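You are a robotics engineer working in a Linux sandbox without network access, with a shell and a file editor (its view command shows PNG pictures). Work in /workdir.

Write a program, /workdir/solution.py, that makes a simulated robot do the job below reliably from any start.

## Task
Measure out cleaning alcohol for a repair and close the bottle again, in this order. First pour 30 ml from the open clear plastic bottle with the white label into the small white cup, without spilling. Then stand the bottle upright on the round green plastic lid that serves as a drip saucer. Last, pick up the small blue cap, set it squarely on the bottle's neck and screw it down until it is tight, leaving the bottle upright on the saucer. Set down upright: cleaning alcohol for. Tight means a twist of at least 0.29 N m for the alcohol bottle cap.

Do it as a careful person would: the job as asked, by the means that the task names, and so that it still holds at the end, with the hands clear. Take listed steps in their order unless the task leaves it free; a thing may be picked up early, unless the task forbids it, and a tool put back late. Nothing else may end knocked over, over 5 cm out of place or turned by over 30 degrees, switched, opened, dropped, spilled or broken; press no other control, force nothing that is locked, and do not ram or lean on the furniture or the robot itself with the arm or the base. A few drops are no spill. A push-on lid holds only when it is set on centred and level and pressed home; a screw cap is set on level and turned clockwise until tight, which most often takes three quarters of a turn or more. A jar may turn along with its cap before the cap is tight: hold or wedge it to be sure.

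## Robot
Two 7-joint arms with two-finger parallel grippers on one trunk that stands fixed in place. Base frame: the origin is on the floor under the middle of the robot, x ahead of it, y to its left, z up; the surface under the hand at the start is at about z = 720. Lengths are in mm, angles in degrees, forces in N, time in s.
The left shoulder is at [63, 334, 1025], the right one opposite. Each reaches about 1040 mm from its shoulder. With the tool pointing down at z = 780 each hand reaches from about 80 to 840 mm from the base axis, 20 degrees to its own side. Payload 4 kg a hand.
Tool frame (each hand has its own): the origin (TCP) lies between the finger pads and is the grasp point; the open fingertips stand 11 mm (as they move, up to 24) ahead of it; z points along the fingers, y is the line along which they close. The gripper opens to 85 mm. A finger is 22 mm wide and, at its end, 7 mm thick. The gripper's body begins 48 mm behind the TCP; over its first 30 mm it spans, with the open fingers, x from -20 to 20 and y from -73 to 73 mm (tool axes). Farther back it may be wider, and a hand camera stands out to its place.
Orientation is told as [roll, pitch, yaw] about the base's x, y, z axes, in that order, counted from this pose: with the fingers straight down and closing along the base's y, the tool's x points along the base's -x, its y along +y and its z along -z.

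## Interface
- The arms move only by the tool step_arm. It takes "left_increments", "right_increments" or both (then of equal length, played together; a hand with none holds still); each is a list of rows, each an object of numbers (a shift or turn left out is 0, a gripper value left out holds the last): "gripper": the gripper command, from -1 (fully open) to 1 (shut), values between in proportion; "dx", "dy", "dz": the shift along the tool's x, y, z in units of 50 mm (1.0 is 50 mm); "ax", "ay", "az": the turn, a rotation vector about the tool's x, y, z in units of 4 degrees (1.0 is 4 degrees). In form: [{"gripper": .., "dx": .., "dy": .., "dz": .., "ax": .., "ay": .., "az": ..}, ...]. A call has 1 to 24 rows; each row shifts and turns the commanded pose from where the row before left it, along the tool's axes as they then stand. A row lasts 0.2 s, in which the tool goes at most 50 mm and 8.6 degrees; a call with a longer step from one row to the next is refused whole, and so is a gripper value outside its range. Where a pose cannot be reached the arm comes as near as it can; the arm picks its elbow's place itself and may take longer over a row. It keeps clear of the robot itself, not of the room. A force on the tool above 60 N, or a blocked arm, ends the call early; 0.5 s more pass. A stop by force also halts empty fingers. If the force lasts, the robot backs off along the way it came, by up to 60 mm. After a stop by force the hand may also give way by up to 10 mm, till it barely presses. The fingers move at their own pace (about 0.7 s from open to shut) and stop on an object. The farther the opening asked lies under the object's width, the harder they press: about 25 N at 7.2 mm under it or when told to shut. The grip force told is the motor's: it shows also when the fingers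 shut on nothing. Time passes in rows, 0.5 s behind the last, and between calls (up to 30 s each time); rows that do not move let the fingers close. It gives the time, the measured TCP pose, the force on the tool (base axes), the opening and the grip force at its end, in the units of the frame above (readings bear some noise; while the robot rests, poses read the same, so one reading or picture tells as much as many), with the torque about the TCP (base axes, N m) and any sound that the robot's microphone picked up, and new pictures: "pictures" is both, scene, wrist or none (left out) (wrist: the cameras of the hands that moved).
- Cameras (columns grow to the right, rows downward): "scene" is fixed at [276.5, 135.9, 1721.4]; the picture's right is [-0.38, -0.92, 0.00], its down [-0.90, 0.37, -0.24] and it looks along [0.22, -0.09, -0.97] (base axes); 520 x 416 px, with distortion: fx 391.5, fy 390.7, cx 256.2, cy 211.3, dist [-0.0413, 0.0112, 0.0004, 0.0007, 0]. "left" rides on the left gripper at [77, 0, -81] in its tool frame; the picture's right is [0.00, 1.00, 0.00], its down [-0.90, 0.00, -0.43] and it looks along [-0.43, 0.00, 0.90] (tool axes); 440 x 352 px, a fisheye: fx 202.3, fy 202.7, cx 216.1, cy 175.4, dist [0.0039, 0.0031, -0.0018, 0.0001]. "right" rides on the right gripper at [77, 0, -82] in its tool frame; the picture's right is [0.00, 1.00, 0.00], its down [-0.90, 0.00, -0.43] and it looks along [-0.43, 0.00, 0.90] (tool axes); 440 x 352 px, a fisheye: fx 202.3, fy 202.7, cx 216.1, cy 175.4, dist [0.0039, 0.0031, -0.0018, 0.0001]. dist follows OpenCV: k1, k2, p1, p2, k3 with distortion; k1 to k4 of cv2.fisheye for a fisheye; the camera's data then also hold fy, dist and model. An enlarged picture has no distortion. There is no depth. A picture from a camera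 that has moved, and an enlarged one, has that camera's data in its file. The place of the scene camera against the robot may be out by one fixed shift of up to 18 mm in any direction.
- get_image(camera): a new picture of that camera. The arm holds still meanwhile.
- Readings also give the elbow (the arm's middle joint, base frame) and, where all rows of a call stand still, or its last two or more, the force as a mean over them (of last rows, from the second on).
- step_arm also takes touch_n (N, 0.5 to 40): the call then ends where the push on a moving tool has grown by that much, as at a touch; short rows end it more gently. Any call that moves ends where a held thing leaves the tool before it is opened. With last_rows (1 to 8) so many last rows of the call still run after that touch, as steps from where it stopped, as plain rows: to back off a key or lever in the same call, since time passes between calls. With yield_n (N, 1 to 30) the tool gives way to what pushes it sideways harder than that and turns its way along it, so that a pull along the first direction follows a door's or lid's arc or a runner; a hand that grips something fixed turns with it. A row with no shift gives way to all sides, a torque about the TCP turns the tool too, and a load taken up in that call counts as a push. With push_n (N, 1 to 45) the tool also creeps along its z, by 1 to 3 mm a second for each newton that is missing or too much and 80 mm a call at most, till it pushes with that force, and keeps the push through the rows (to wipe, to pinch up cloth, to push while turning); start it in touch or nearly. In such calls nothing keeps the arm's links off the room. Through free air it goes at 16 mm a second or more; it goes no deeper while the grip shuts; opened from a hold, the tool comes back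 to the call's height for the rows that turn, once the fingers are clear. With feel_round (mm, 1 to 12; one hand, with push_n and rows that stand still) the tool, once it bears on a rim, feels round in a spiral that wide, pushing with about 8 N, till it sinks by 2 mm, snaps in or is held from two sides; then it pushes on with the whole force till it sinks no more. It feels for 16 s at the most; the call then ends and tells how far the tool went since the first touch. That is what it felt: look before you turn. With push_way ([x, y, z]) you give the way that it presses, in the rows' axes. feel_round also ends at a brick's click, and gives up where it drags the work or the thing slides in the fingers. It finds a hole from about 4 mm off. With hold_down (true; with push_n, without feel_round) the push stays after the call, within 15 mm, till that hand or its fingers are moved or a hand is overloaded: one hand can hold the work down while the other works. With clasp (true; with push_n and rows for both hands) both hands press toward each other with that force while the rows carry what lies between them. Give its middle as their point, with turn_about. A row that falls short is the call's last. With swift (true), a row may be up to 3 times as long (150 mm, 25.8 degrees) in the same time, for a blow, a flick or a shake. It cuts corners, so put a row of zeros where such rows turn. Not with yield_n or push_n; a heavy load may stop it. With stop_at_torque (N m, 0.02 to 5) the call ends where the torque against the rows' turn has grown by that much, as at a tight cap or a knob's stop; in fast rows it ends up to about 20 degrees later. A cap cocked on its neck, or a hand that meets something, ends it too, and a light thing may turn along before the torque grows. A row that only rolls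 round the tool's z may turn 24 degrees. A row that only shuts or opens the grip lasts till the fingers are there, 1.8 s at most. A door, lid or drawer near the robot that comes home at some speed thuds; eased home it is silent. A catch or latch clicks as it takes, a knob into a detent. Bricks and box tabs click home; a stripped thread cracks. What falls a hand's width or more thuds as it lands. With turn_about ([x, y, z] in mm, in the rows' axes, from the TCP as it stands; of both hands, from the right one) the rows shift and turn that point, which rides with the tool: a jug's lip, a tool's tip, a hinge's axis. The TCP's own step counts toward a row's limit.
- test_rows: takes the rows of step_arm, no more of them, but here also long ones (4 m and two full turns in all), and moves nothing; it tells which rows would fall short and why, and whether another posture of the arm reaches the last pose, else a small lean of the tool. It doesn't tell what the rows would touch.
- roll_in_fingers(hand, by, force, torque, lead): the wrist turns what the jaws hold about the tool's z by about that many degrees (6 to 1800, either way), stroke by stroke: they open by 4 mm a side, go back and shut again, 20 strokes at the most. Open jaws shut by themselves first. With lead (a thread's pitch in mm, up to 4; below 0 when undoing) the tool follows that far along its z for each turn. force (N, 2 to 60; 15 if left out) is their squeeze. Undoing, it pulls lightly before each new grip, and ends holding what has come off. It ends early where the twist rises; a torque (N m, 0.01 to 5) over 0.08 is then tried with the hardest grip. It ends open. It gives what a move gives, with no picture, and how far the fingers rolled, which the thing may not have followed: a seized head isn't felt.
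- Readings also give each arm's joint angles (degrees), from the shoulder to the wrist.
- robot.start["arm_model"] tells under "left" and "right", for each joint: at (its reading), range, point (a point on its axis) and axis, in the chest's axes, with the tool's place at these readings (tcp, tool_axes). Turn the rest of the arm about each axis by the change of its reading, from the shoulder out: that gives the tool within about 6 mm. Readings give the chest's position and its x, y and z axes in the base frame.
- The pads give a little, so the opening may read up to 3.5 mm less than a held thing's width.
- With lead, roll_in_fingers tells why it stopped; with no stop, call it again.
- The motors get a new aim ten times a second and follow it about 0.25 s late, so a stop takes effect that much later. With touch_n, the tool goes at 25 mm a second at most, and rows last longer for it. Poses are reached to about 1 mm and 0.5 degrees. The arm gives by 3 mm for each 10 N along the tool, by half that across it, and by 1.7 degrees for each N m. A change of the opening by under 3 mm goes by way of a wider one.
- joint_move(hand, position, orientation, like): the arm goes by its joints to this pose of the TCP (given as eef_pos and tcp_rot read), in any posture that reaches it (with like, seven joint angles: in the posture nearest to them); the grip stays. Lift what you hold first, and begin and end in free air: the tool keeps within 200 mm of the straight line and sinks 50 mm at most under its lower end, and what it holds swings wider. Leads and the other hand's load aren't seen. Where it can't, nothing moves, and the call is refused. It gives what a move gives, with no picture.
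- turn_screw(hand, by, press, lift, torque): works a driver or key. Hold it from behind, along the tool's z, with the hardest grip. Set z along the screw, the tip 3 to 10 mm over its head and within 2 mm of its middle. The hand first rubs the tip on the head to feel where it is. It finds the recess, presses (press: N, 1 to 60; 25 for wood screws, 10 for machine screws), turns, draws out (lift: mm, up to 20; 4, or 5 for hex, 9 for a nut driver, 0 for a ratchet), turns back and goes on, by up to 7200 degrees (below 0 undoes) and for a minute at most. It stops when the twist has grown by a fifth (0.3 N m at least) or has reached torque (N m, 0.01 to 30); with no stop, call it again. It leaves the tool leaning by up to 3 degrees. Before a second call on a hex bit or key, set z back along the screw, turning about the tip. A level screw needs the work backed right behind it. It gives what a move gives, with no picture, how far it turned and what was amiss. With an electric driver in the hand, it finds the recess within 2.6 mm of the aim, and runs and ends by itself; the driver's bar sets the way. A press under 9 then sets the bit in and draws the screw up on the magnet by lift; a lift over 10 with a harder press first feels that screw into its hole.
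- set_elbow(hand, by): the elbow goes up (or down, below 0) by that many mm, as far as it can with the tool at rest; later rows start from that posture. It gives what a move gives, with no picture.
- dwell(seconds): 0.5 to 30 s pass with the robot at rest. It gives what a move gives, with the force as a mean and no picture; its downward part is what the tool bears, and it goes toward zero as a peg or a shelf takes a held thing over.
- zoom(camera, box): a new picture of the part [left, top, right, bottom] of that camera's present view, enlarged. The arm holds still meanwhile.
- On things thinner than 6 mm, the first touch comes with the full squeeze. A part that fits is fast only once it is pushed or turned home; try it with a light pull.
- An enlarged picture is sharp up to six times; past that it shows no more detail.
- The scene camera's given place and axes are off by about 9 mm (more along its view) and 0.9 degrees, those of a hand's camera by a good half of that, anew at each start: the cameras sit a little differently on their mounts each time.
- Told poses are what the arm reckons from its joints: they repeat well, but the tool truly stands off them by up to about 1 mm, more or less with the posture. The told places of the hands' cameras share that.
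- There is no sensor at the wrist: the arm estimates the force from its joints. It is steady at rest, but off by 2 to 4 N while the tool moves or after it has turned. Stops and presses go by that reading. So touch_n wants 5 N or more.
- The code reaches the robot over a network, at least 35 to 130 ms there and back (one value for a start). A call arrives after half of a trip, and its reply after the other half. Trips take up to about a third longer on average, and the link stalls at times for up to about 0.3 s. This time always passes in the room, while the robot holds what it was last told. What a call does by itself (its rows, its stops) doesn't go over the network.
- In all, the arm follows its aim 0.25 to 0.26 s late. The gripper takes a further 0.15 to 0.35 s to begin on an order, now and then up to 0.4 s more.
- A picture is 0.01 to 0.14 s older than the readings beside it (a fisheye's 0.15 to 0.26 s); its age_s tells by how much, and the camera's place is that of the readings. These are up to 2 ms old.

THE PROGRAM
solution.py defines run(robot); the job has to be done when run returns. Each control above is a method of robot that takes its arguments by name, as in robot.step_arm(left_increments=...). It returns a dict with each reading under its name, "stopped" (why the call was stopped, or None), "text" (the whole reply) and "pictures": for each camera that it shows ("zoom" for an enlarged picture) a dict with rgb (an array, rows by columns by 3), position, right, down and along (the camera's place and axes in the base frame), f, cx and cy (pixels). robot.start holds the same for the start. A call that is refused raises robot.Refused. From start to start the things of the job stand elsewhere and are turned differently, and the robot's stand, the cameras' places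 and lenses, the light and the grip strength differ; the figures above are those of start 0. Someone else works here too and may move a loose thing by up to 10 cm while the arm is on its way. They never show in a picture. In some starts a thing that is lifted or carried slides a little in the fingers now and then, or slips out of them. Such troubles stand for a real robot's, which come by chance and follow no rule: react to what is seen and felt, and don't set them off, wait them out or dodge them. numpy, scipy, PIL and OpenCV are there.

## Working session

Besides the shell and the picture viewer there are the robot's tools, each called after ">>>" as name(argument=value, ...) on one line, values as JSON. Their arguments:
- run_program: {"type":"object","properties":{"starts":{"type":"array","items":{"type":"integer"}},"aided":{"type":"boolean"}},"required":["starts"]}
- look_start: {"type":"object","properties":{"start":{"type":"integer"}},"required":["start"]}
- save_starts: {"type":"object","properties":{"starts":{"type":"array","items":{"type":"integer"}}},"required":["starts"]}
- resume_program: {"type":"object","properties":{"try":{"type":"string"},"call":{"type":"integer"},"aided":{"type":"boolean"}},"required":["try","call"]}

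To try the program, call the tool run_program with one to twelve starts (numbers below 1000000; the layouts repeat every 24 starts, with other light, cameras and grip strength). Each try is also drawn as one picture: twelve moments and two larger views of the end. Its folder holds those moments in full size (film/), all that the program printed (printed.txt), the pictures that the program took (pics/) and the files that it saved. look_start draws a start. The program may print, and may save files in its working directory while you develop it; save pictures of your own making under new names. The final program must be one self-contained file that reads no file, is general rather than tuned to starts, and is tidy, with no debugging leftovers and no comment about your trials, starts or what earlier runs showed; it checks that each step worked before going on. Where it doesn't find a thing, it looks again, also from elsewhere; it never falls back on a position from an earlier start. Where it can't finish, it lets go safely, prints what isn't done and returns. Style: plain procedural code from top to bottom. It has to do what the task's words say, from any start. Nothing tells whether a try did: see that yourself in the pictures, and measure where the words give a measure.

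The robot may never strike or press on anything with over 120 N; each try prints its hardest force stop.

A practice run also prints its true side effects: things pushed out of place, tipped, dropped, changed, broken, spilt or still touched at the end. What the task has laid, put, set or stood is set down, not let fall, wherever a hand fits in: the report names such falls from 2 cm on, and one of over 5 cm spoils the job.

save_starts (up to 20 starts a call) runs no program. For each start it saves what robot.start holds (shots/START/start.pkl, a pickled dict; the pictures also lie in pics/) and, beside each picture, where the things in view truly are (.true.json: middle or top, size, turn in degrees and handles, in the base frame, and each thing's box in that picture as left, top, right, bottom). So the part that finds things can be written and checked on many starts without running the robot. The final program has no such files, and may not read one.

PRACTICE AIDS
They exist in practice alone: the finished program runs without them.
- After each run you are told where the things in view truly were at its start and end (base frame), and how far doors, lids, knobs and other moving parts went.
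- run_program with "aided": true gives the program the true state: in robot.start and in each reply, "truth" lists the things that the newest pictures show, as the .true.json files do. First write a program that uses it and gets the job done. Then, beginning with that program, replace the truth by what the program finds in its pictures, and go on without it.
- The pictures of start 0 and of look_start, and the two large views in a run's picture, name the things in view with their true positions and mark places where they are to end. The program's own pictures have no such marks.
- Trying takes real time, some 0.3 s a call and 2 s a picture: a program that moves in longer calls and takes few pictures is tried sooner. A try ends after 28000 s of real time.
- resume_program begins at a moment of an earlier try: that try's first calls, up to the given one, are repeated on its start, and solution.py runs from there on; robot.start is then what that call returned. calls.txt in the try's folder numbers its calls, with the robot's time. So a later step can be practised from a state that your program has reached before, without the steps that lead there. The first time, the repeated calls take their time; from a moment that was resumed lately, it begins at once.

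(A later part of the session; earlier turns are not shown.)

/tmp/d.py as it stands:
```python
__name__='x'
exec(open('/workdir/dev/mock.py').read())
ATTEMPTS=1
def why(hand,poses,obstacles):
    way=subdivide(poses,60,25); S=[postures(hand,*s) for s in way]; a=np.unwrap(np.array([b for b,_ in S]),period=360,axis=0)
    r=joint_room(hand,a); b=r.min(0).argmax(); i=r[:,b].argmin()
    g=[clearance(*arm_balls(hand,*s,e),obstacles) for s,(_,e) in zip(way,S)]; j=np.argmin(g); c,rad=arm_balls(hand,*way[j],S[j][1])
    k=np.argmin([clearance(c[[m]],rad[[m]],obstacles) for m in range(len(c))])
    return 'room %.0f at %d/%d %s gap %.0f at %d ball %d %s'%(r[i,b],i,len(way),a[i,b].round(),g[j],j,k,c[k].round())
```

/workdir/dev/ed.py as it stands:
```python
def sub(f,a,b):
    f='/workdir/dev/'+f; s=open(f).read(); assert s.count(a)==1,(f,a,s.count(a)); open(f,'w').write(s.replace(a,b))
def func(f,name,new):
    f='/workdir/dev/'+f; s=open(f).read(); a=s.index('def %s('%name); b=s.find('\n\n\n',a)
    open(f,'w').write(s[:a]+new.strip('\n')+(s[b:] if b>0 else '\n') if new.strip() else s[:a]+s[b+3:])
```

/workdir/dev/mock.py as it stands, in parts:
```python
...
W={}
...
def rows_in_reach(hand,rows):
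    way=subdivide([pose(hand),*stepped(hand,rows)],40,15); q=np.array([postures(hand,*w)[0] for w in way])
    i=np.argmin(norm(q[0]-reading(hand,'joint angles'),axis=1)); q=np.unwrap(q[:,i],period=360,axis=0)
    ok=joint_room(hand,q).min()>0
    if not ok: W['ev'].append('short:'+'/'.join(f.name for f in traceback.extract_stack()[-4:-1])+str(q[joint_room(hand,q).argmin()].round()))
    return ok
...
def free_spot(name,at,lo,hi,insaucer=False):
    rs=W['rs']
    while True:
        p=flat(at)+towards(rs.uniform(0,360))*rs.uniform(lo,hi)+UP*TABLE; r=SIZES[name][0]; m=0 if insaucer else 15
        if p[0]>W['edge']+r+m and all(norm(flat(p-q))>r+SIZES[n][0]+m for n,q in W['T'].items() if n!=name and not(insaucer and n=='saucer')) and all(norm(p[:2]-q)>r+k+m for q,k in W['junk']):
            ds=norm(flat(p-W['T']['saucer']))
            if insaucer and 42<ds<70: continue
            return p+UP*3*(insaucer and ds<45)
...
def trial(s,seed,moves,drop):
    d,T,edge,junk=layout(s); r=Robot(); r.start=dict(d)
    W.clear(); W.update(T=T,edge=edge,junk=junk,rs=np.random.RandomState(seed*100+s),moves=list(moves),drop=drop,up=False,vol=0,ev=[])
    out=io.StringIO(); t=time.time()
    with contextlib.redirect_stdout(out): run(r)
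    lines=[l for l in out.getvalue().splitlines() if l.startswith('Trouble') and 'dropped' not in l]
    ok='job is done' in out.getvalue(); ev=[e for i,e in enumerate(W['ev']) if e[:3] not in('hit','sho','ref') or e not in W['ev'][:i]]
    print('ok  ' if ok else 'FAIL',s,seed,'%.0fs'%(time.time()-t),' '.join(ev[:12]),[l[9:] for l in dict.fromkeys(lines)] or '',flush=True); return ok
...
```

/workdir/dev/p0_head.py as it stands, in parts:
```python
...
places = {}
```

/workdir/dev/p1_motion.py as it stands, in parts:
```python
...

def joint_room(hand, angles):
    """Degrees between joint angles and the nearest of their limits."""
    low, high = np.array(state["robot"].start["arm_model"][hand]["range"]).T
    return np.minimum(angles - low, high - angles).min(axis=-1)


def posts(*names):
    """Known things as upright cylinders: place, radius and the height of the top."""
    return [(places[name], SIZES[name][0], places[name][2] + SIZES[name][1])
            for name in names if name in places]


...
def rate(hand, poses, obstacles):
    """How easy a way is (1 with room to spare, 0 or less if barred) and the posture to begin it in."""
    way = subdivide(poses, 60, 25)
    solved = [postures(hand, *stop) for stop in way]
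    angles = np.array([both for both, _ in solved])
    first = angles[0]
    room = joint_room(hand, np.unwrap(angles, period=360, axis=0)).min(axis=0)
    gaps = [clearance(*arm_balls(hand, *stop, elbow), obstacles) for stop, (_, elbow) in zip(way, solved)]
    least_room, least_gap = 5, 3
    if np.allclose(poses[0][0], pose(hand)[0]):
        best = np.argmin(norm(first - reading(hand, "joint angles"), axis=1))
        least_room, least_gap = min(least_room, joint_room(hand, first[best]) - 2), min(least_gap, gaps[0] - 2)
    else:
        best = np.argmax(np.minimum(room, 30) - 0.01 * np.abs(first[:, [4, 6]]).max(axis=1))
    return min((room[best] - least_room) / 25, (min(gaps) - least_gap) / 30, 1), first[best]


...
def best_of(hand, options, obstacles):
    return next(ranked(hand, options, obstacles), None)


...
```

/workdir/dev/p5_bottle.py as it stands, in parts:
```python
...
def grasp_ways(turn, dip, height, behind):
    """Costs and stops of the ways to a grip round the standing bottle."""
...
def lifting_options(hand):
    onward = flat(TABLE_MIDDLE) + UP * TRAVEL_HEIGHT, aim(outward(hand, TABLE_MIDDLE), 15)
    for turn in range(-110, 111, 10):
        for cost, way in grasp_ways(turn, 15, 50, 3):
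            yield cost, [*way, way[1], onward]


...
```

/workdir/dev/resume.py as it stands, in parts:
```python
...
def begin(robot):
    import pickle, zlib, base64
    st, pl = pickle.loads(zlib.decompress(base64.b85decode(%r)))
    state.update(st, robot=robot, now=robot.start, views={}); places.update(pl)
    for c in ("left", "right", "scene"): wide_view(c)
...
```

```bash
cat /tmp/bash_jobs.1000/92381340bad3/stdout
```

```text
ok   2 1 5s . cup->[580. 135.] . 
ok   3 1 3s cup->[499. 200.] 
ok   11 1 3s . cup->[484. 333.] . 
ok   12 1 5s . cup->[518. 176.] . 
ok   14 1 3s cup->[365. 296.] 
ok   17 1 4s cup->[394. 245.] 
ok   2 2 6s . cup->[659. 245.] . 
ok   3 2 3s cup->[475. 201.] 
ok   11 2 3s . cup->[546. 288.] . 
ok   12 2 5s . cup->[586. 213.] . 
ok   14 2 2s cup->[376. 240.] 
ok   17 2 4s cup->[454. 205.] 
ok   0 1 5s . bottle->[456. 195.] cap->[ 506. -185.] . 
ok   1 1 3s . bottle->[ 471. -136.] cap->[ 709. -140.] . 
ok   2 1 5s . bottle->[419. 147.] cap->[574.  39.] . 
ok   3 1 3s bottle->[ 352. -188.] cap->[ 499. -120.] 
ok   4 1 5s . bottle->[ 374. -172.] cap->[ 451. -143.] . . 
ok   5 1 7s . bottle->[357. 268.] cap->[535. -13.] . 
ok   6 1 11s . bottle->[856. 159.] relay cap->[ 836. -220.] . . . 
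FAIL 7 1 1s bottle->[388. -13.] ['the left arm has no free way to the bottle']
ok   8 1 3s . . . bottle->[498. 113.] cap->[ 602. -127.] . 
ok   9 1 7s . bottle->[397.  16.] relay cap->[ 589. -257.] . . 
ok   10 1 5s . bottle->[510.  55.] cap->[ 598. -176.] . 
ok   11 1 3s . bottle->[482. 134.] cap->[605. -65.] . 
ok   12 1 5s . bottle->[389. -79.] cap->[ 515. -198.] . 
ok   13 1 4s bottle->[399. -71.] cap->[ 447. -194.] 
ok   14 1 3s bottle->[687. 200.] cap->[ 566. -167.] 
ok   15 1 5s bottle->[496. 191.] cap->[360. -59.] 
ok   16 1 5s . bottle->[ 665. -207.] cap->[ 631. -149.] . 
ok   17 1 8s bottle->[381.  -1.] cap->[ 436. -170.] relay ['the right arm has no free way to the cap']
ok   18 1 4s . bottle->[732. -21.] cap->[ 679. -116.] . 
ok   19 1 7s . bottle->[595. 221.] cap->[575.   1.] . 
ok   20 1 5s . bottle->[667. 110.] cap->[ 646. -252.] . 
ok   21 1 3s bottle->[387. 244.] cap->[456. -93.] 
ok   22 1 6s . bottle->[689. 239.] cap->[ 670. -130.] . 
ok   23 1 4s . bottle->[500.  71.] cap->[ 615. -270.] . 
ok   0 2 6s . bottle->[458. 173.] cap->[ 491. -145.] . 
ok   1 2 4s . bottle->[ 480. -186.] cap->[ 638. -205.] . 
ok   2 2 6s . bottle->[498. 257.] cap->[699. -57.] . 
ok   3 2 4s bottle->[ 439. -261.] cap->[ 378. -175.] 
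ok   4 2 6s . bottle->[ 406. -314.] cap->[ 602. -205.] . . 
ok   5 2 8s . bottle->[375. 216.] cap->[490. 111.] . 
ok   6 2 13s . bottle->[691. 187.] relay cap->[ 860. -128.] . . . 
ok   7 2 8s bottle->[312. -47.] cap->[ 312. -163.] 
ok   8 2 9s . . . bottle->[562. 120.] cap->[740. -59.] relay . ['the right arm has no free way to the cap']
FAIL 9 2 5s . bottle->[491.   8.] relay cap->[ 642. -274.] short:lay_cap_down/shift/move[  15.   38.    0.  117.  180.   -5. -180.] short:rise/<genexpr>/in_reach[  15.   17.    0.  112.  180.  -26. -180.] short:rise/<gen
ok   10 2 6s . bottle->[501.  38.] cap->[ 650. -174.] . 
ok   11 2 8s . bottle->[578. 162.] cap->[ 750. -108.] relay . ['the right arm has no free way to the cap']
ok   12 2 6s . bottle->[348.  33.] cap->[548. -92.] . 
FAIL 13 2 3s bottle->[386.  66.] ['the left arm has no free way to the bottle']
ok   14 2 3s bottle->[698. 144.] cap->[ 559. -172.] 
ok   15 2 7s bottle->[510. 172.] cap->[453. -45.] 
ok   16 2 6s . bottle->[ 706. -165.] cap->[ 518. -206.] . 
ok   17 2 5s bottle->[414. -36.] cap->[ 376. -120.] 
ok   18 2 4s . bottle->[629.  57.] cap->[ 539. -224.] . 
ok   19 2 7s . bottle->[616. 287.] cap->[577. -25.] . 
ok   20 2 4s . bottle->[656. 231.] cap->[ 660. -248.] . 
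ok   21 2 3s bottle->[405. 232.] cap->[ 505. -161.] 
ok   22 2 7s . bottle->[559. 154.] cap->[ 765. -171.] . 
ok   23 2 4s . bottle->[557.  50.] cap->[ 692. -258.] . 
FAIL 0 1 13s . drop[-19. -35.] relay relay relay relay relay relay relay . ['there is no free way to get at the cap']
FAIL 1 1 6s . drop[104. -32.]U relay short:g/relay_cap/move[  -6.   78.    0.   38. -222.  -85.  121.] short:put_cap_back/shift/move[  14.   62.    0.   56. -178.  -60.   95.] ['the right arm cannot follow its way']
FAIL 2 1 13s . drop[-32.  24.]U relay relay relay relay relay relay relay . ['there is no free way to get at the cap']
FAIL 3 1 12s drop[ 38. -71.] relay drop[ 29. -26.] relay relay relay relay relay relay ['there is no free way to get at the cap']
FAIL 4 1 20s . drop[67. 66.] relay drop[16. 38.] relay relay relay relay relay relay . ['there is no free way to get at the cap']
FAIL 5 1 17s . drop[-20.  36.] relay relay relay relay relay relay relay . ['there is no free way to get at the cap']
ok   6 1 22s . relay drop[ -43. -117.] drop[ 103. -138.] relay . . . 
FAIL 7 1 35s drop[135.  -8.]U relay relay relay relay relay relay relay ['there is no free way to get at the cap']
FAIL 8 1 153s . . . drop[-82.  -5.]U relay relay relay relay relay relay relay relay ['the cap did not come to lie ready']
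FAIL 9 1 17s . relay drop[-85. -97.] relay drop[ 14. -88.]U relay short:lay_cap_down/shift/move[  15.   41.    0.  118.  180.   -1. -180.] short:rise/<genexpr>/in_reach[  15.   36.    0.  118.  180.   -4. -180.] short:ri
FAIL 10 1 14s . drop[ 15. -36.] relay relay relay relay relay relay relay . ['there is no free way to get at the cap']
FAIL 11 1 13s . drop[28. 27.] relay relay relay relay relay relay relay . ['there is no free way to get at the cap']
FAIL 12 1 15s . drop[-10. -38.] relay relay relay relay relay relay relay . ['there is no free way to get at the cap']
ok   13 1 14s drop[-65.  44.]U relay relay drop[ -54. -153.] 
FAIL 14 1 15s drop[128. 130.]U relay drop[  10. -103.]U relay relay short:g/relay_cap/move[ -10.   76.    0.   41. -222.  -83.  122.] short:clear_hands/put_cap_back/move[ -11.   58.    0.   96. -265.  -44.  317.] ['the r
FAIL 15 1 18s drop[-27. 102.] relay drop[-10. -72.] relay relay relay relay relay relay ['there is no free way to get at the cap']
ok   16 1 14s . drop[-97. -51.] drop[181.   3.]U relay . 
ok   17 1 6s drop[148. -10.] drop[ -96. -191.] relay 
FAIL 18 1 12s . drop[29. 25.]U relay relay relay relay relay relay relay . ['there is no free way to get at the cap']
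FAIL 19 1 19s . drop[100. 176.]U relay drop[38. 11.] relay relay relay relay relay relay . ['there is no free way to get at the cap']
FAIL 20 1 13s . drop[-40.  -3.] relay relay relay relay relay relay relay . ['there is no free way to get at the cap']
FAIL 21 1 12s drop[  56. -211.] drop[-34.  22.] relay relay relay relay relay relay ['there is no free way to get at the cap']
ok   22 1 17s . drop[-25. -82.] relay drop[188. -83.]U relay short:rise/<genexpr>/in_reach[ 38.  76.   0.   0. -17. 124. 139.] short:rise/<genexpr>/in_reach[ 38.  75.   0.   0. -17. 126. 139.] . 
FAIL 23 1 31s . drop[ -27. -113.] drop[ 87. -11.] relay relay relay relay relay relay . ['there is no free way to get at the cap']
ok   0 2 17s . drop[ -7. 142.] relay drop[-65.  81.] short:rise/<genexpr>/in_reach[ 15.  74.   0.   0. -25. 114. 104.] . 
FAIL 1 2 13s . drop[-41.  -8.] relay relay relay relay relay relay relay . ['there is no free way to get at the cap']
FAIL 2 2 16s . drop[-14. -37.]U relay relay relay relay relay relay relay . ['there is no free way to get at the cap']
FAIL 3 2 13s drop[-20. -35.]U relay relay relay relay relay relay relay ['there is no free way to get at the cap']
FAIL 4 2 13s . drop[-54. -80.] drop[-67. 135.]U relay short:g/relay_cap/move[  52.   75.    0.   44.  222.  -82. -123.] short:put_cap_back/shift/move[ 32.  60.   0.  61. 178. -58. -95.] ['the right arm cannot follow its 
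FAIL 5 2 26s . drop[52. 80.]U relay short:rise/<genexpr>/in_reach[ 42.  75.   0.   0. -17. 125. 139.] short:rise/<genexpr>/in_reach[ 41.  70.   0.   9. -16. 122. 141.] drop[ 36. -16.]U short:rise/<genexpr>/in_reach[ 22. 
FAIL 6 2 41s . relay drop[107.  -1.] relay relay relay relay relay relay relay . . ['there is no free way to get at the cap']
ok   7 2 17s drop[ 109. -154.] drop[-54. -80.] 
FAIL 8 2 13s . . . drop[106.  42.] drop[-41.  -6.]U relay relay relay relay relay relay . ['there is no free way to get at the cap']
FAIL 9 2 31s . relay drop[ 67. -68.] relay relay relay relay relay relay relay . . ['there is no free way to get at the cap']
ok   10 2 14s . drop[-197.   40.] drop[ 129. -146.]U relay short:rise/<genexpr>/in_reach[ 10.  75.   0.   0. -17. 125. 139.] short:rise/<genexpr>/in_reach[ 10.  74.   0.   0. -17. 126. 139.] . 
FAIL 11 2 17s . drop[ 95. 103.] relay drop[-38. -16.] relay relay relay relay relay relay . ['there is no free way to get at the cap']
FAIL 12 2 15s . drop[20. 34.]U relay relay relay relay relay relay relay . ['there is no free way to get at the cap']
FAIL 13 2 12s drop[ 36. -20.] relay relay relay relay relay relay relay ['there is no free way to get at the cap']
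ok   14 2 8s drop[ 62. -76.]U relay drop[-100.  -73.] 
ok   15 2 14s drop[130.  56.]U relay drop[177. 103.] relay 
FAIL 16 2 14s . drop[-36.  21.] relay relay relay relay relay relay relay . ['there is no free way to get at the cap']
ok   17 2 12s drop[88.  4.] drop[-151.  -33.] relay 
ok   18 2 10s . drop[ 75. -34.]U relay relay drop[ 74. -47.] . 
FAIL 19 2 38s . drop[90. 11.] relay relay relay relay relay relay relay . ['there is no free way to get at the cap']
FAIL 20 2 14s . drop[-28.  29.]U relay relay relay relay relay relay relay . ['there is no free way to get at the cap']
FAIL 21 2 13s drop[26. 30.] relay relay relay relay relay relay relay ['there is no free way to get at the cap']
ok   22 2 25s . drop[ 32. 133.] relay drop[78. 52.] relay . 
FAIL 23 2 115s . drop[ -31. -152.] drop[ 14. 131.]U relay relay relay relay relay relay relay relay relay ['the cap did not come to lie ready']
```

```bash
cd /workdir; ls runs | tr '\n' ' '; echo; for d in runs/0[12]*; do if grep -q "left the tool" $d/log.txt 2>/dev/null; then echo == $d; grep -n -B3 -A3 "left the tool" $d/log.txt | cut -c1-170; fi; done | head -120; sed -n 1,3p runs/028_start11/calls.txt | cut -c1-300
```

```text
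003_start0 004_start0 005_start0 006_start0 007_start0 008_start0 009_start0 010_start0 011_start0 012_start0 013_start0 013_start23 013_start5 013_start6 014_start0 014_start13 014_start20 014_start3 014_start5 014_start6 015_start0 015_start3 015_start5 016_start0 016_start5 017_start0 018_start0 019_start0 020_start0 021_start0 022_start0 023_start0 024_start0 025_start0 026_start0 026_start1 027_start0 028_start11 028_start2 028_start6 028_start9 029_start15 
== runs/018_start0
208-[308 296s] >> touch_down right 14
209-[310 299s] stopped: step_arm stopped in row 11 (right hand): the force on the tool changed by as much as was asked; the commanded pose now 
210-[310 299s] << touch_down 1.0
211:[315 307s] stopped: step_arm stopped in row 12 (right hand): the held thing left the tool; the commanded pose is now the measured one
212-[315 307s] Traceback (most recent call last):
213-  File "solution.py", line 1297, in run
214-    _run(robot)
--
228-    ~~~~^^^^^^^^^^^^^^^^^^^^^^^^^^^^^^^^
229-  File "solution.py", line 163, in move
230-    raise RuntimeError(stopped)
231:RuntimeError: stopped in row 12 (right hand): the held thing left the tool; the commanded pose is now the measured one
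232-
233-[315 307s] END {'bottle': array([659., -50., 723.]), 'bottle_': (50.0, 0), 'cup': array([651., 241., 720.]), 'cup_': (-153.0, 0), 'saucer': array([658., -51., 720.]),
== runs/019_start0
3-[3 304s]   fit lcap 0.88 [ 549.7 -104.9  722.3] d=139 from guess [-0.8 -0.6]
4-[5 305s] moved [[608.9, -104.4, 753.9], [0.0, 0.1, -122.7], 27.2, 12.4, [-0.4, 0.4, -1.3]]
5-[7 306s] moved [[609.9, -164.8, 755.1], [0.1, 0.2, -122.7], 27.2, 11.5, [-0.2, 1.0, -0.5]]
6:[9 308s] stopped: step_arm stopped in row 5 (right hand): the held thing left the tool; the commanded pose is now the measured one
7-[9 308s] Traceback (most recent call last):
8-  File "solution.py", line 1313, in run
9-    _run(robot)
--
16-    ~~~~^^^^^^^^^^^^^^^^^^^^^^^^^^^^^^^^^^^^^^^^
17-  File "solution.py", line 163, in move
18-    raise RuntimeError(stopped)
19:RuntimeError: stopped in row 5 (right hand): the held thing left the tool; the commanded pose is now the measured one
20-
21-[9 308s] END {'bottle': array([659., -50., 723.]), 'bottle_': (50.0, 0), 'cup': array([651., 241., 720.]), 'cup_': (-153.0, 0), 'saucer': array([658., -51., 720.]), 's
== runs/020_start0
5-[6 304s]   fit lcap 0.68 [ 547.6 -108.4  715.5] d=145 from guess [-3.2 -4.6]
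6-[8 305s] moved [[611.4, -103.7, 752.7], [0.0, 0.2, -122.1], 27.6, 25.1, [-1.3, 0.5, -0.9]]
7-[10 306s] moved [[610.9, -163.6, 752.3], [0.1, 0.2, -122.1], 27.6, 25.5, [0.1, -0.3, -0.8]]
8:[12 308s] stopped: step_arm stopped in row 5 (right hand): the held thing left the tool; the commanded pose is now the measured one
9-[12 308s] Traceback (most recent call last):
10-  File "solution.py", line 1315, in run
11-    _run(robot)
--
18-    ~~~~^^^^^^^^^^^^^^^^^^^^^^^^^^^^^^^^^^^^^^^^
19-  File "solution.py", line 163, in move
20-    raise RuntimeError(stopped)
21:RuntimeError: stopped in row 5 (right hand): the held thing left the tool; the commanded pose is now the measured one
22-
23-[12 308s] END {'bottle': array([659., -50., 723.]), 'bottle_': (50.0, 0), 'cup': array([651., 241., 720.]), 'cup_': (-153.0, 0), 'saucer': array([658., -51., 720.]), '
== runs/025_start0
22-[43 300s] stopped: step_arm stopped in row 14 (right hand): the force on the tool changed by as much as was asked; the commanded pose now 
23-[43 300s] touch [-0.5 -0.   0.2]
24-[44 304s] pinched [0.2 0.8 0.7] 27.6 12.0
25:[48 306s] stopped: step_arm stopped in row 5 (right hand): the held thing left the tool; the commanded pose is now the measured one
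26-[48 306s] Traceback (most recent call last):
27-  File "solution.py", line 1436, in run
28-    _run(robot)
--
42-    ~~~~^^^^^^^^^^^^^^^^^^^^^^^^^^^^^^
43-  File "solution.py", line 166, in move
44-    raise RuntimeError(stopped)
45:RuntimeError: stopped in row 5 (right hand): the held thing left the tool; the commanded pose is now the measured one
46-
47-[48 306s] END {'bottle': array([658., -50., 723.]), 'bottle_': (50.0, 0), 'cup': array([651., 241., 720.]), 'cup_': (-153.0, 0), 'saucer': array([658., -51., 720.]), '
== runs/026_start1
195-[300 316s] stopped: step_arm stopped in row 16 (right hand): the force on the tool changed by as much as was asked; the commanded pose now 
196-[300 316s] touch [-0.3 -0.4 -0.2]
197-[301 319s] pinched [1.6 0.2 0.5] 27.6 11.0
198:[305 326s] stopped: step_arm stopped in row 22 (right hand): the held thing left the tool; the commanded pose is now the measured one
199-[305 326s] >> clear_hands
200-[318 348s] >> find_again saucer bottle cup cap
201-[321 354s]   fit saucer 0.86 [578.8  89.1 721.8] d=411 from guess [-0.6 -2. ] ERR [-1.2 -0.9  1.8]
--
229-[352 402s] stopped: step_arm stopped in row 11 (left hand): the force on the tool changed by as much as was asked; the commanded pose now l
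230-[352 402s] touch [-0.  -1.1  3.3]
231-[353 406s] pinched [ 1.4 -0.8  2.1] 26.8 8.2
232:[357 409s] stopped: step_arm stopped in row 7 (left hand): the held thing left the tool; the commanded pose is now the measured one
233-[357 409s] >> clear_hands
234-[362 421s] >> find_again saucer bottle cup cap
235-[365 426s]   fit saucer 0.79 [575.5  95.9 721.9] d=408 from guess [-3.4  6.9] ERR [-1.5 -1.1  1.9]
--
256-[388 455s] stopped: step_arm stopped in row 11 (left hand): the force on the tool changed by as much as was asked; the commanded pose now l
257-[388 455s] touch [ 0.9 -1.3  5.2]
258-[389 458s] pinched [ 0.3 -1.6  1.7] 25.6 4.8
259:[391 460s] stopped: step_arm stopped in row 4 (left hand): the held thing left the tool; the commanded pose is now the measured one
260-[391 460s] >> clear_hands
261-[396 472s] >> find_again saucer bottle cup cap
262-[399 477s]   fit saucer 0.80 [574.6  99.3 721.7] d=408 from guess [-0.9  3.4] ERR [-1.4 -0.7  1.7]
--
280-[420 505s] stopped: step_arm stopped in row 11 (left hand): the force on the tool changed by as much as was asked; the commanded pose now l
281-[420 505s] touch [-0.1 -1.1  5.1]
282-[421 508s] pinched [ 0.2 -1.   2.2] 25.2 5.0
283:[425 512s] stopped: step_arm stopped in row 10 (left hand): the held thing left the tool; the commanded pose is now the measured one
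284-[425 512s] >> clear_hands
285-[430 523s] >> find_again saucer bottle cup cap
286-[433 528s]   fit saucer 0.80 [573.6 102.4 721.7] d=407 from guess [-0.9  3. ] ERR [-1.4 -0.6  1.7]
== runs/028_start11
193-[265 280s] stopped: step_arm stopped in row 14 (right hand): the force on the tool changed by as much as was asked; the commanded pose now 
194-[265 280s] touch [-0.6 -0.1  0.1]
195-[266 283s] pinched [0.2 0.9 0.5] 27.5 19.5
196:[270 287s] stopped: step_arm stopped in row 9 (right hand): the held thing left the tool; the commanded pose is now the measured one
197-[270 287s] >> clear_hands
198-[283 307s] >> find_again saucer bottle cup cap
199-[286 312s]   fit saucer 0.79 [607.8  50.  719.7] d=439 from guess [0.3 1.3] ERR [ 0.8 -0.  -0.3]
== runs/028_start6
166-[219 266s] stopped: step_arm stopped in row 16 (right hand): the force on the tool changed by as much as was asked; the commanded pose now 
167-[219 266s] touch [ 0.5 -0.3  1.6]
168-[220 270s] pinched [ 1.9 -0.4  2.2] 26.9 18.2
169:[224 275s] stopped: step_arm stopped in row 14 (right hand): the held thing left the tool; the commanded pose is now the measured one
170-[224 275s] >> clear_hands
171-[233 288s] >> find_again saucer bottle cup cap
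172-[236 294s]   fit saucer 0.77 [689.9 -87.9 718.4] d=524 from guess [-0.8  0.7] ERR [ 0.9 -0.9 -1.6]
1 0.0 s get_image
2 6.2 s joint_move
3 12.6 s joint_move
```

```bash
cd /workdir; for d in 026_start1 028_start11 028_start6; do echo == $d; sed -n '/pinched/,$p' runs/$d/log.txt | grep -i "fit cap\|fit ucap\|left the tool\|sound\|END" | cut -c1-140 | head -24; done; ls runs/028_start11 runs/028_start11/film; sed -n 262,272p runs/028_start11/calls.txt; cat runs/028_start11/printed.txt; python3 - <<'E'
import json,glob
for t in json.load(open('/workdir/shots/0/pics/000_scene.true.json'))['things']: print(t)
E
```

```text
== 026_start1
[305 326s] stopped: step_arm stopped in row 22 (right hand): the held thing left the tool; the commanded pose is now the measured one
[324 354s]   fit cap 0.02 [ 644.8 -151.5  720.8] d=527 from guess [-9.  -3.2] ERR [  61.8 -200.5   -0.2]
[324 354s]   fit ucap 0.02 [ 641.6 -145.6  716.3] d=526 from guess [-12.3   2.7]
[326 354s]   fit cap 0.53 [581.9  45.6 724.6] d=418 from guess [1.9 1.6] ERR [-1.1 -3.4  3.6]
[326 354s]   fit ucap 0.41 [582.8  48.7 721.2] d=421 from guess [2.8 4.7]
[329 366s]   fit cap 0.02 [ 645.3 -151.7  719.9] d=512 from guess [-8.6 -3.4] ERR [  62.3 -200.7   -1.1]
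[329 366s]   fit ucap 0.02 [ 642.3 -141.8  716.6] d=506 from guess [-11.6   6.5]
[333 376s]   fit cap 0.01 [ 640.9 -144.4  719.2] d=430 from guess [-13.    3.9] ERR [  57.9 -193.4   -1.8]
[333 376s]   fit ucap 0.02 [ 666.5 -147.3  716.3] d=430 from guess [12.7  0.9]
[335 376s]   fit cap 0.89 [578.8  47.8 722.9] d=362 from guess [-1.2 -0.2] ERR [-4.2 -1.2  1.9]
[335 376s]   fit ucap 0.70 [581.   48.1 716. ] d=367 from guess [1.  0.1]
[340 391s]   fit cap 0.91 [581.7  48.2 725.3] d=200 from guess [2.9 0.5] ERR [-1.3 -0.8  4.3]
[340 391s]   fit ucap 0.85 [580.8  47.  719.7] d=205 from guess [ 2.  -0.8]
[342 392s]   fit cap 0.91 [581.7  48.7 724.9] d=201 from guess [-0.   0.4] ERR [-1.3 -0.3  3.9]
[342 392s]   fit ucap 0.83 [580.8  47.4 719.8] d=205 from guess [-0.9 -0.9]
[345 395s]   fit cap 0.98 [581.   48.5 728.2] d=133 from guess [-0.7 -0.2] ERR [-2.  -0.5  7.2]
[345 395s]   fit ucap 0.98 [581.   48.5 716.7] d=144 from guess [-0.7 -0.2]
[347 396s]   fit cap 0.98 [581.2  49.  728. ] d=133 from guess [0.2 0.5] ERR [-1.8  0.   7. ]
[347 396s]   fit ucap 0.98 [581.2  49.  716.6] d=144 from guess [0.2 0.5]
[357 409s] stopped: step_arm stopped in row 7 (left hand): the held thing left the tool; the commanded pose is now the measured one
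[369 426s]   fit cap 0.23 [583.4  51.9 720.3] d=420 from guess [2.2 2.9] ERR [-23.6  19.9   0.3]
[369 426s]   fit ucap 0.27 [574.6  57.1 727.1] d=410 from guess [-6.6  8.1]
[371 426s]   fit cap 0.95 [608.1  30.1 715.7] d=438 from guess [ 0.1 -1.9] ERR [ 1.1 -1.9 -4.3]
[371 426s]   fit ucap 0.62 [603.9  33.7 714.4] d=436 from guess [-4.1  1.7]
== 028_start11
[270 287s] stopped: step_arm stopped in row 9 (right hand): the held thing left the tool; the commanded pose is now the measured one
[289 312s]   fit cap 0.03 [ 681.2 -115.7  716.3] d=528 from guess [ -4.3 -17.3] ERR [  37.2 -163.7   -6.7]
[289 312s]   fit ucap 0.02 [ 675.4 -109.9  722.6] d=518 from guess [-10.1 -11.6]
[293 323s]   fit cap 0.02 [ 680.2 -111.5  721.4] d=506 from guess [ -5.3 -13.2] ERR [  36.2 -159.5   -1.6]
[293 323s]   fit ucap 0.02 [ 672.7 -106.4  717.9] d=502 from guess [-12.8  -8.1]
[295 323s]   fit cap 0.52 [644.7  47.2 720.8] d=406 from guess [-7.3 -0.8] ERR [ 0.7 -0.8 -2.2]
[295 323s]   fit ucap 0.33 [640.9  55.9 723.6] d=399 from guess [-11.1   7.9]
[296 323s]   fit cap 0.44 [1142.5   84.2  717.3] d=730 from guess [22.5 -7.8] ERR [498.5  36.2  -5.7]
[296 323s]   fit ucap 0.31 [1138.9   86.   718.8] d=726 from guess [18.9 -6. ]
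[299 334s]   fit cap 0.03 [ 679.8 -112.9  718.9] d=411 from guess [ -5.7 -14.6] ERR [  35.8 -160.9   -4.1]
[299 334s]   fit ucap 0.02 [ 680.2 -110.2  720.6] d=408 from guess [ -5.3 -11.9]
[301 334s]   fit cap 0.98 [644.4  47.6 721.5] d=354 from guess [-3.6 -0.4] ERR [ 0.4 -0.4 -1.5]
[301 334s]   fit ucap 0.57 [644.4  47.6 715.3] d=360 from guess [-3.6 -0.4]
[308 345s]   fit cap 0.25 [644.6  47.8 721.8] d=451 from guess [0.2 0.2] ERR [ 0.6 -0.2 -1.2]
[308 345s]   fit ucap 0.24 [638.5  49.8 725. ] d=445 from guess [-5.9  2.2]
[312 356s]   fit cap 0.52 [644.6  47.7 721.7] d=405 from guess [0.1 0.1] ERR [ 0.6 -0.3 -1.3]
[312 356s]   fit ucap 0.32 [640.5  57.2 725.2] d=396 from guess [-3.9  9.6]
[314 356s]   fit cap 0.51 [644.7  47.6 721.5] d=405 from guess [-7.3 -0.4] ERR [ 0.7 -0.4 -1.5]
[314 356s]   fit ucap 0.32 [641.3  56.  722.8] d=399 from guess [-10.7   8. ]
[315 356s]   fit cap 0.40 [1142.4   84.3  717.3] d=729 from guess [22.4 -7.7] ERR [498.4  36.3  -5.7]
[315 356s]   fit ucap 0.27 [1134.3   87.1  721.4] d=720 from guess [14.3 -4.9]
[318 366s]   fit cap 0.98 [644.4  47.4 720.8] d=354 from guess [ 0.  -0.2] ERR [ 0.4 -0.6 -2.2]
[318 366s]   fit ucap 0.48 [647.6  51.1 725.6] d=348 from guess [3.2 3.5]
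[325 377s]   fit cap 0.26 [644.9  47.9 721.8] d=451 from guess [0.5 0.5] ERR [ 0.9 -0.1 -1.2]
== 028_start6
[224 275s] stopped: step_arm stopped in row 14 (right hand): the held thing left the tool; the commanded pose is now the measured one
[242 294s]   fit cap 0.23 [ 791.3 -152.4  718. ] d=604 from guess [ 9.1 -1.3] ERR [146.3  58.6  -2. ]
[242 294s]   fit ucap 0.35 [ 770.8 -170.3  721. ] d=601 from guess [-11.4 -19.2]
[244 294s]   fit cap 0.99 [ 647.9 -214.1  713.9] d=581 from guess [ 3.9 -6.1] ERR [ 2.9 -3.1 -6.1]
[244 294s]   fit ucap 0.67 [ 639.  -198.6  720.5] d=564 from guess [-5.   9.4]
[276 341s]   fit cap 0.99 [ 644.4 -211.3  721.2] d=215 from guess [-3.4  2.7] ERR [-0.6 -0.3  1.2]
[276 341s]   fit ucap 0.47 [ 648.4 -210.3  718.9] d=216 from guess [0.5 3.8]
[278 342s]   fit cap 0.99 [ 644.  -211.7  720.3] d=216 from guess [-0.4 -0.3] ERR [-1.  -0.7  0.3]
[278 342s]   fit ucap 0.42 [ 650.1 -208.6  727. ] d=207 from guess [5.7 2.8]
[281 344s]   fit cap 0.98 [ 644.1 -210.7  720.2] d=145 from guess [0.1 1. ] ERR [-0.9  0.3  0.2]
[281 344s]   fit ucap 0.40 [ 649.9 -207.8  719.7] d=142 from guess [5.8 3.8]
[283 346s]   fit cap 0.98 [ 643.7 -211.3  719.8] d=146 from guess [-0.4 -0.7] ERR [-1.3 -0.3 -0.2]
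[283 346s]   fit ucap 0.40 [ 649.6 -208.4  719.6] d=143 from guess [5.5 2.3]
[526 672s] END {'bottle': array([985., 187., 723.]), 'bottle_': (47.0, 0), 'cup': array([1003.,   45.,  720.]), 'cup_': (155.0, 0), 'saucer'
runs/028_start11:
calls.txt
film
film.png
log.pkl
log.txt
pics
printed.txt
solution.py
states.pkl

runs/028_start11/film:
00_0s.png
01_18s.png
02_49s.png
03_86s.png
04_114s.png
05_147s.png
06_180s.png
07_227s.png
08_267s.png
09_344s.png
10_408s.png
11_498s.png
262 275.7 s test_rows
263 276.4 s step_arm
264 276.5 s test_rows
265 279.8 s step_arm
266 283.4 s step_arm
267 283.4 s test_rows
268 284.8 s step_arm
269 284.8 s test_rows
270 287.0 s step_arm
271 287.1 s test_rows
272 287.1 s test_rows
The cup holds 31.3 ml.
Trouble: stopped in row 9 (right hand): the held thing left the tool; the commanded pose is now the measured one
Trouble: there is no free way to get at the cap
Trouble: there is no free way to get at the cap
Trouble: there is no free way to get at the cap
Trouble: there is no free way to get at the cap
Trouble: there is no free way to get at the cap
Trouble: there is no free way to get at the cap
Not done: screwing the cap tight, leaving the saucer in its place
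{'name': 'cleaning alcohol bottle', 'centre': [400.0, 193.0, 777.0], 'size': [50.0, 50.0, 115.0], 'yaw': 6.0, 'tilt': 0, 'foot_top_z': [720.0, 835.0], 'box': [204, 248, 227, 271]}
{'name': 'parts washing cup', 'centre': [651.0, 241.0, 745.0], 'size': [60.0, 58.0, 50.0], 'yaw': -153.0, 'tilt': 0, 'foot_top_z': [720.0, 770.0], 'box': [152, 166, 176, 191]}
{'name': 'green plastic lid', 'centre': [748.0, 26.0, 724.0], 'size': [112.0, 112.0, 9.0], 'yaw': 176.0, 'tilt': 0, 'foot_top_z': [720.0, 729.0], 'box': [209, 105, 249, 142]}
{'name': 'alcohol bottle cap', 'centre': [550.0, -105.0, 721.0], 'size': [27.0, 27.0, 3.0], 'yaw': 90.0, 'tilt': 0, 'foot_top_z': [720.0, 723.0], 'box': [295, 165, 305, 175]}
{'name': 'blackened fuse', 'centre': [550.0, -255.0, 723.0], 'size': [32.0, 6.0, 6.0], 'yaw': 100.0, 'tilt': 0, 'foot_top_z': [720.0, 726.0]}
{'name': 'glass fuse', 'centre': [500.0, -255.0, 723.0], 'size': [32.0, 6.0, 6.0], 'yaw': 100.0, 'tilt': 0, 'foot_top_z': [720.0, 726.0]}
{'name': 'dusting brush', 'centre': [548.0, -415.0, 724.0], 'size': [207.0, 24.0, 8.0], 'yaw': 10.0, 'tilt': 0, 'foot_top_z': [720.0, 728.0], 'box': [376, 99, 426, 161]}
```

```bash
cd /workdir; cat > /tmp/e.py <<'E'
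exec(open('/workdir/dev/ed.py').read())
sub('p1_motion.py','''def joint_room(hand, angles):''','''def joint_way(solutions):
    """The joint angles along a way, from each of the two postures in which it may begin."""
    way = [solutions[0]]
    for both in solutions[1:]:
        changes = (both - way[-1][:, None] + 180) % 360 - 180
        way.append(way[-1] + changes[[0, 1], norm(changes, axis=2).argmin(axis=1)])
    return np.array(way)


def joint_room(hand, angles):''')
sub('p1_motion.py','''    angles = np.array([both for both, _ in solved])
    first = angles[0]
    room = joint_room(hand, np.unwrap(angles, period=360, axis=0)).min(axis=0)
''','''    angles = joint_way([both for both, _ in solved])
    first, room = angles[0], joint_room(hand, angles).min(axis=0)
''')
sub('mock.py','''q=np.unwrap(q[:,i],period=360,axis=0)''','''q=joint_way(q)[:,i]''')
E
python3 /tmp/e.py
cat > /tmp/a.py <<'E'
exec(open('/tmp/d.py').read())
import warnings; warnings.simplefilter('ignore')
import collections
C=collections.Counter()
def fetch_saucer():
    rs=W['rs']; b0=places['bottle']
    for k in range(25):
        places['bottle']=free_spot('bottle',b0,40,100)
        if best_of('left',lifting_options('left'),posts('cup')): C['ok']+=1; continue
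        res={}
        for dip,h in((15,62),(25,55),(32,55),(45,55)):
            res[dip,h]=round(max(rate('left',w,posts('cup'))[0] for t in range(-110,111,10) for c,w in grasp_ways(t,dip,h,3)),2).item()
        C['no']+=1; print(places['bottle'][:2].round(),places['cup'][:2],res,file=sys.stderr)
    raise KeyError
for s in range(24):
    try: trial(s,0,[],0)
    except KeyError: pass
print(C)
E
OMP_NUM_THREADS=1 python3 /tmp/a.py
```

```text
Counter({'ok': 595, 'no': 5})[365.  33.] [319.  97.] {(15, 62): 0.03, (25, 55): -0.02, (32, 55): 0.08, (45, 55): 0.08}
[314. -14.] [319.  97.] {(15, 62): 0.19, (25, 55): 0.27, (32, 55): 0.49, (45, 55): 0.74}
[312.  24.] [319.  97.] {(15, 62): 0.04, (25, 55): -0.01, (32, 55): 0.17, (45, 55): 0.24}
[368.  21.] [319.  97.] {(15, 62): 0.09, (25, 55): 0.08, (32, 55): 0.22, (45, 55): 0.45}
[373.  46.] [319.  97.] {(15, 62): 0.03, (25, 55): -0.03, (32, 55): -0.03, (45, 55): -0.03}
```

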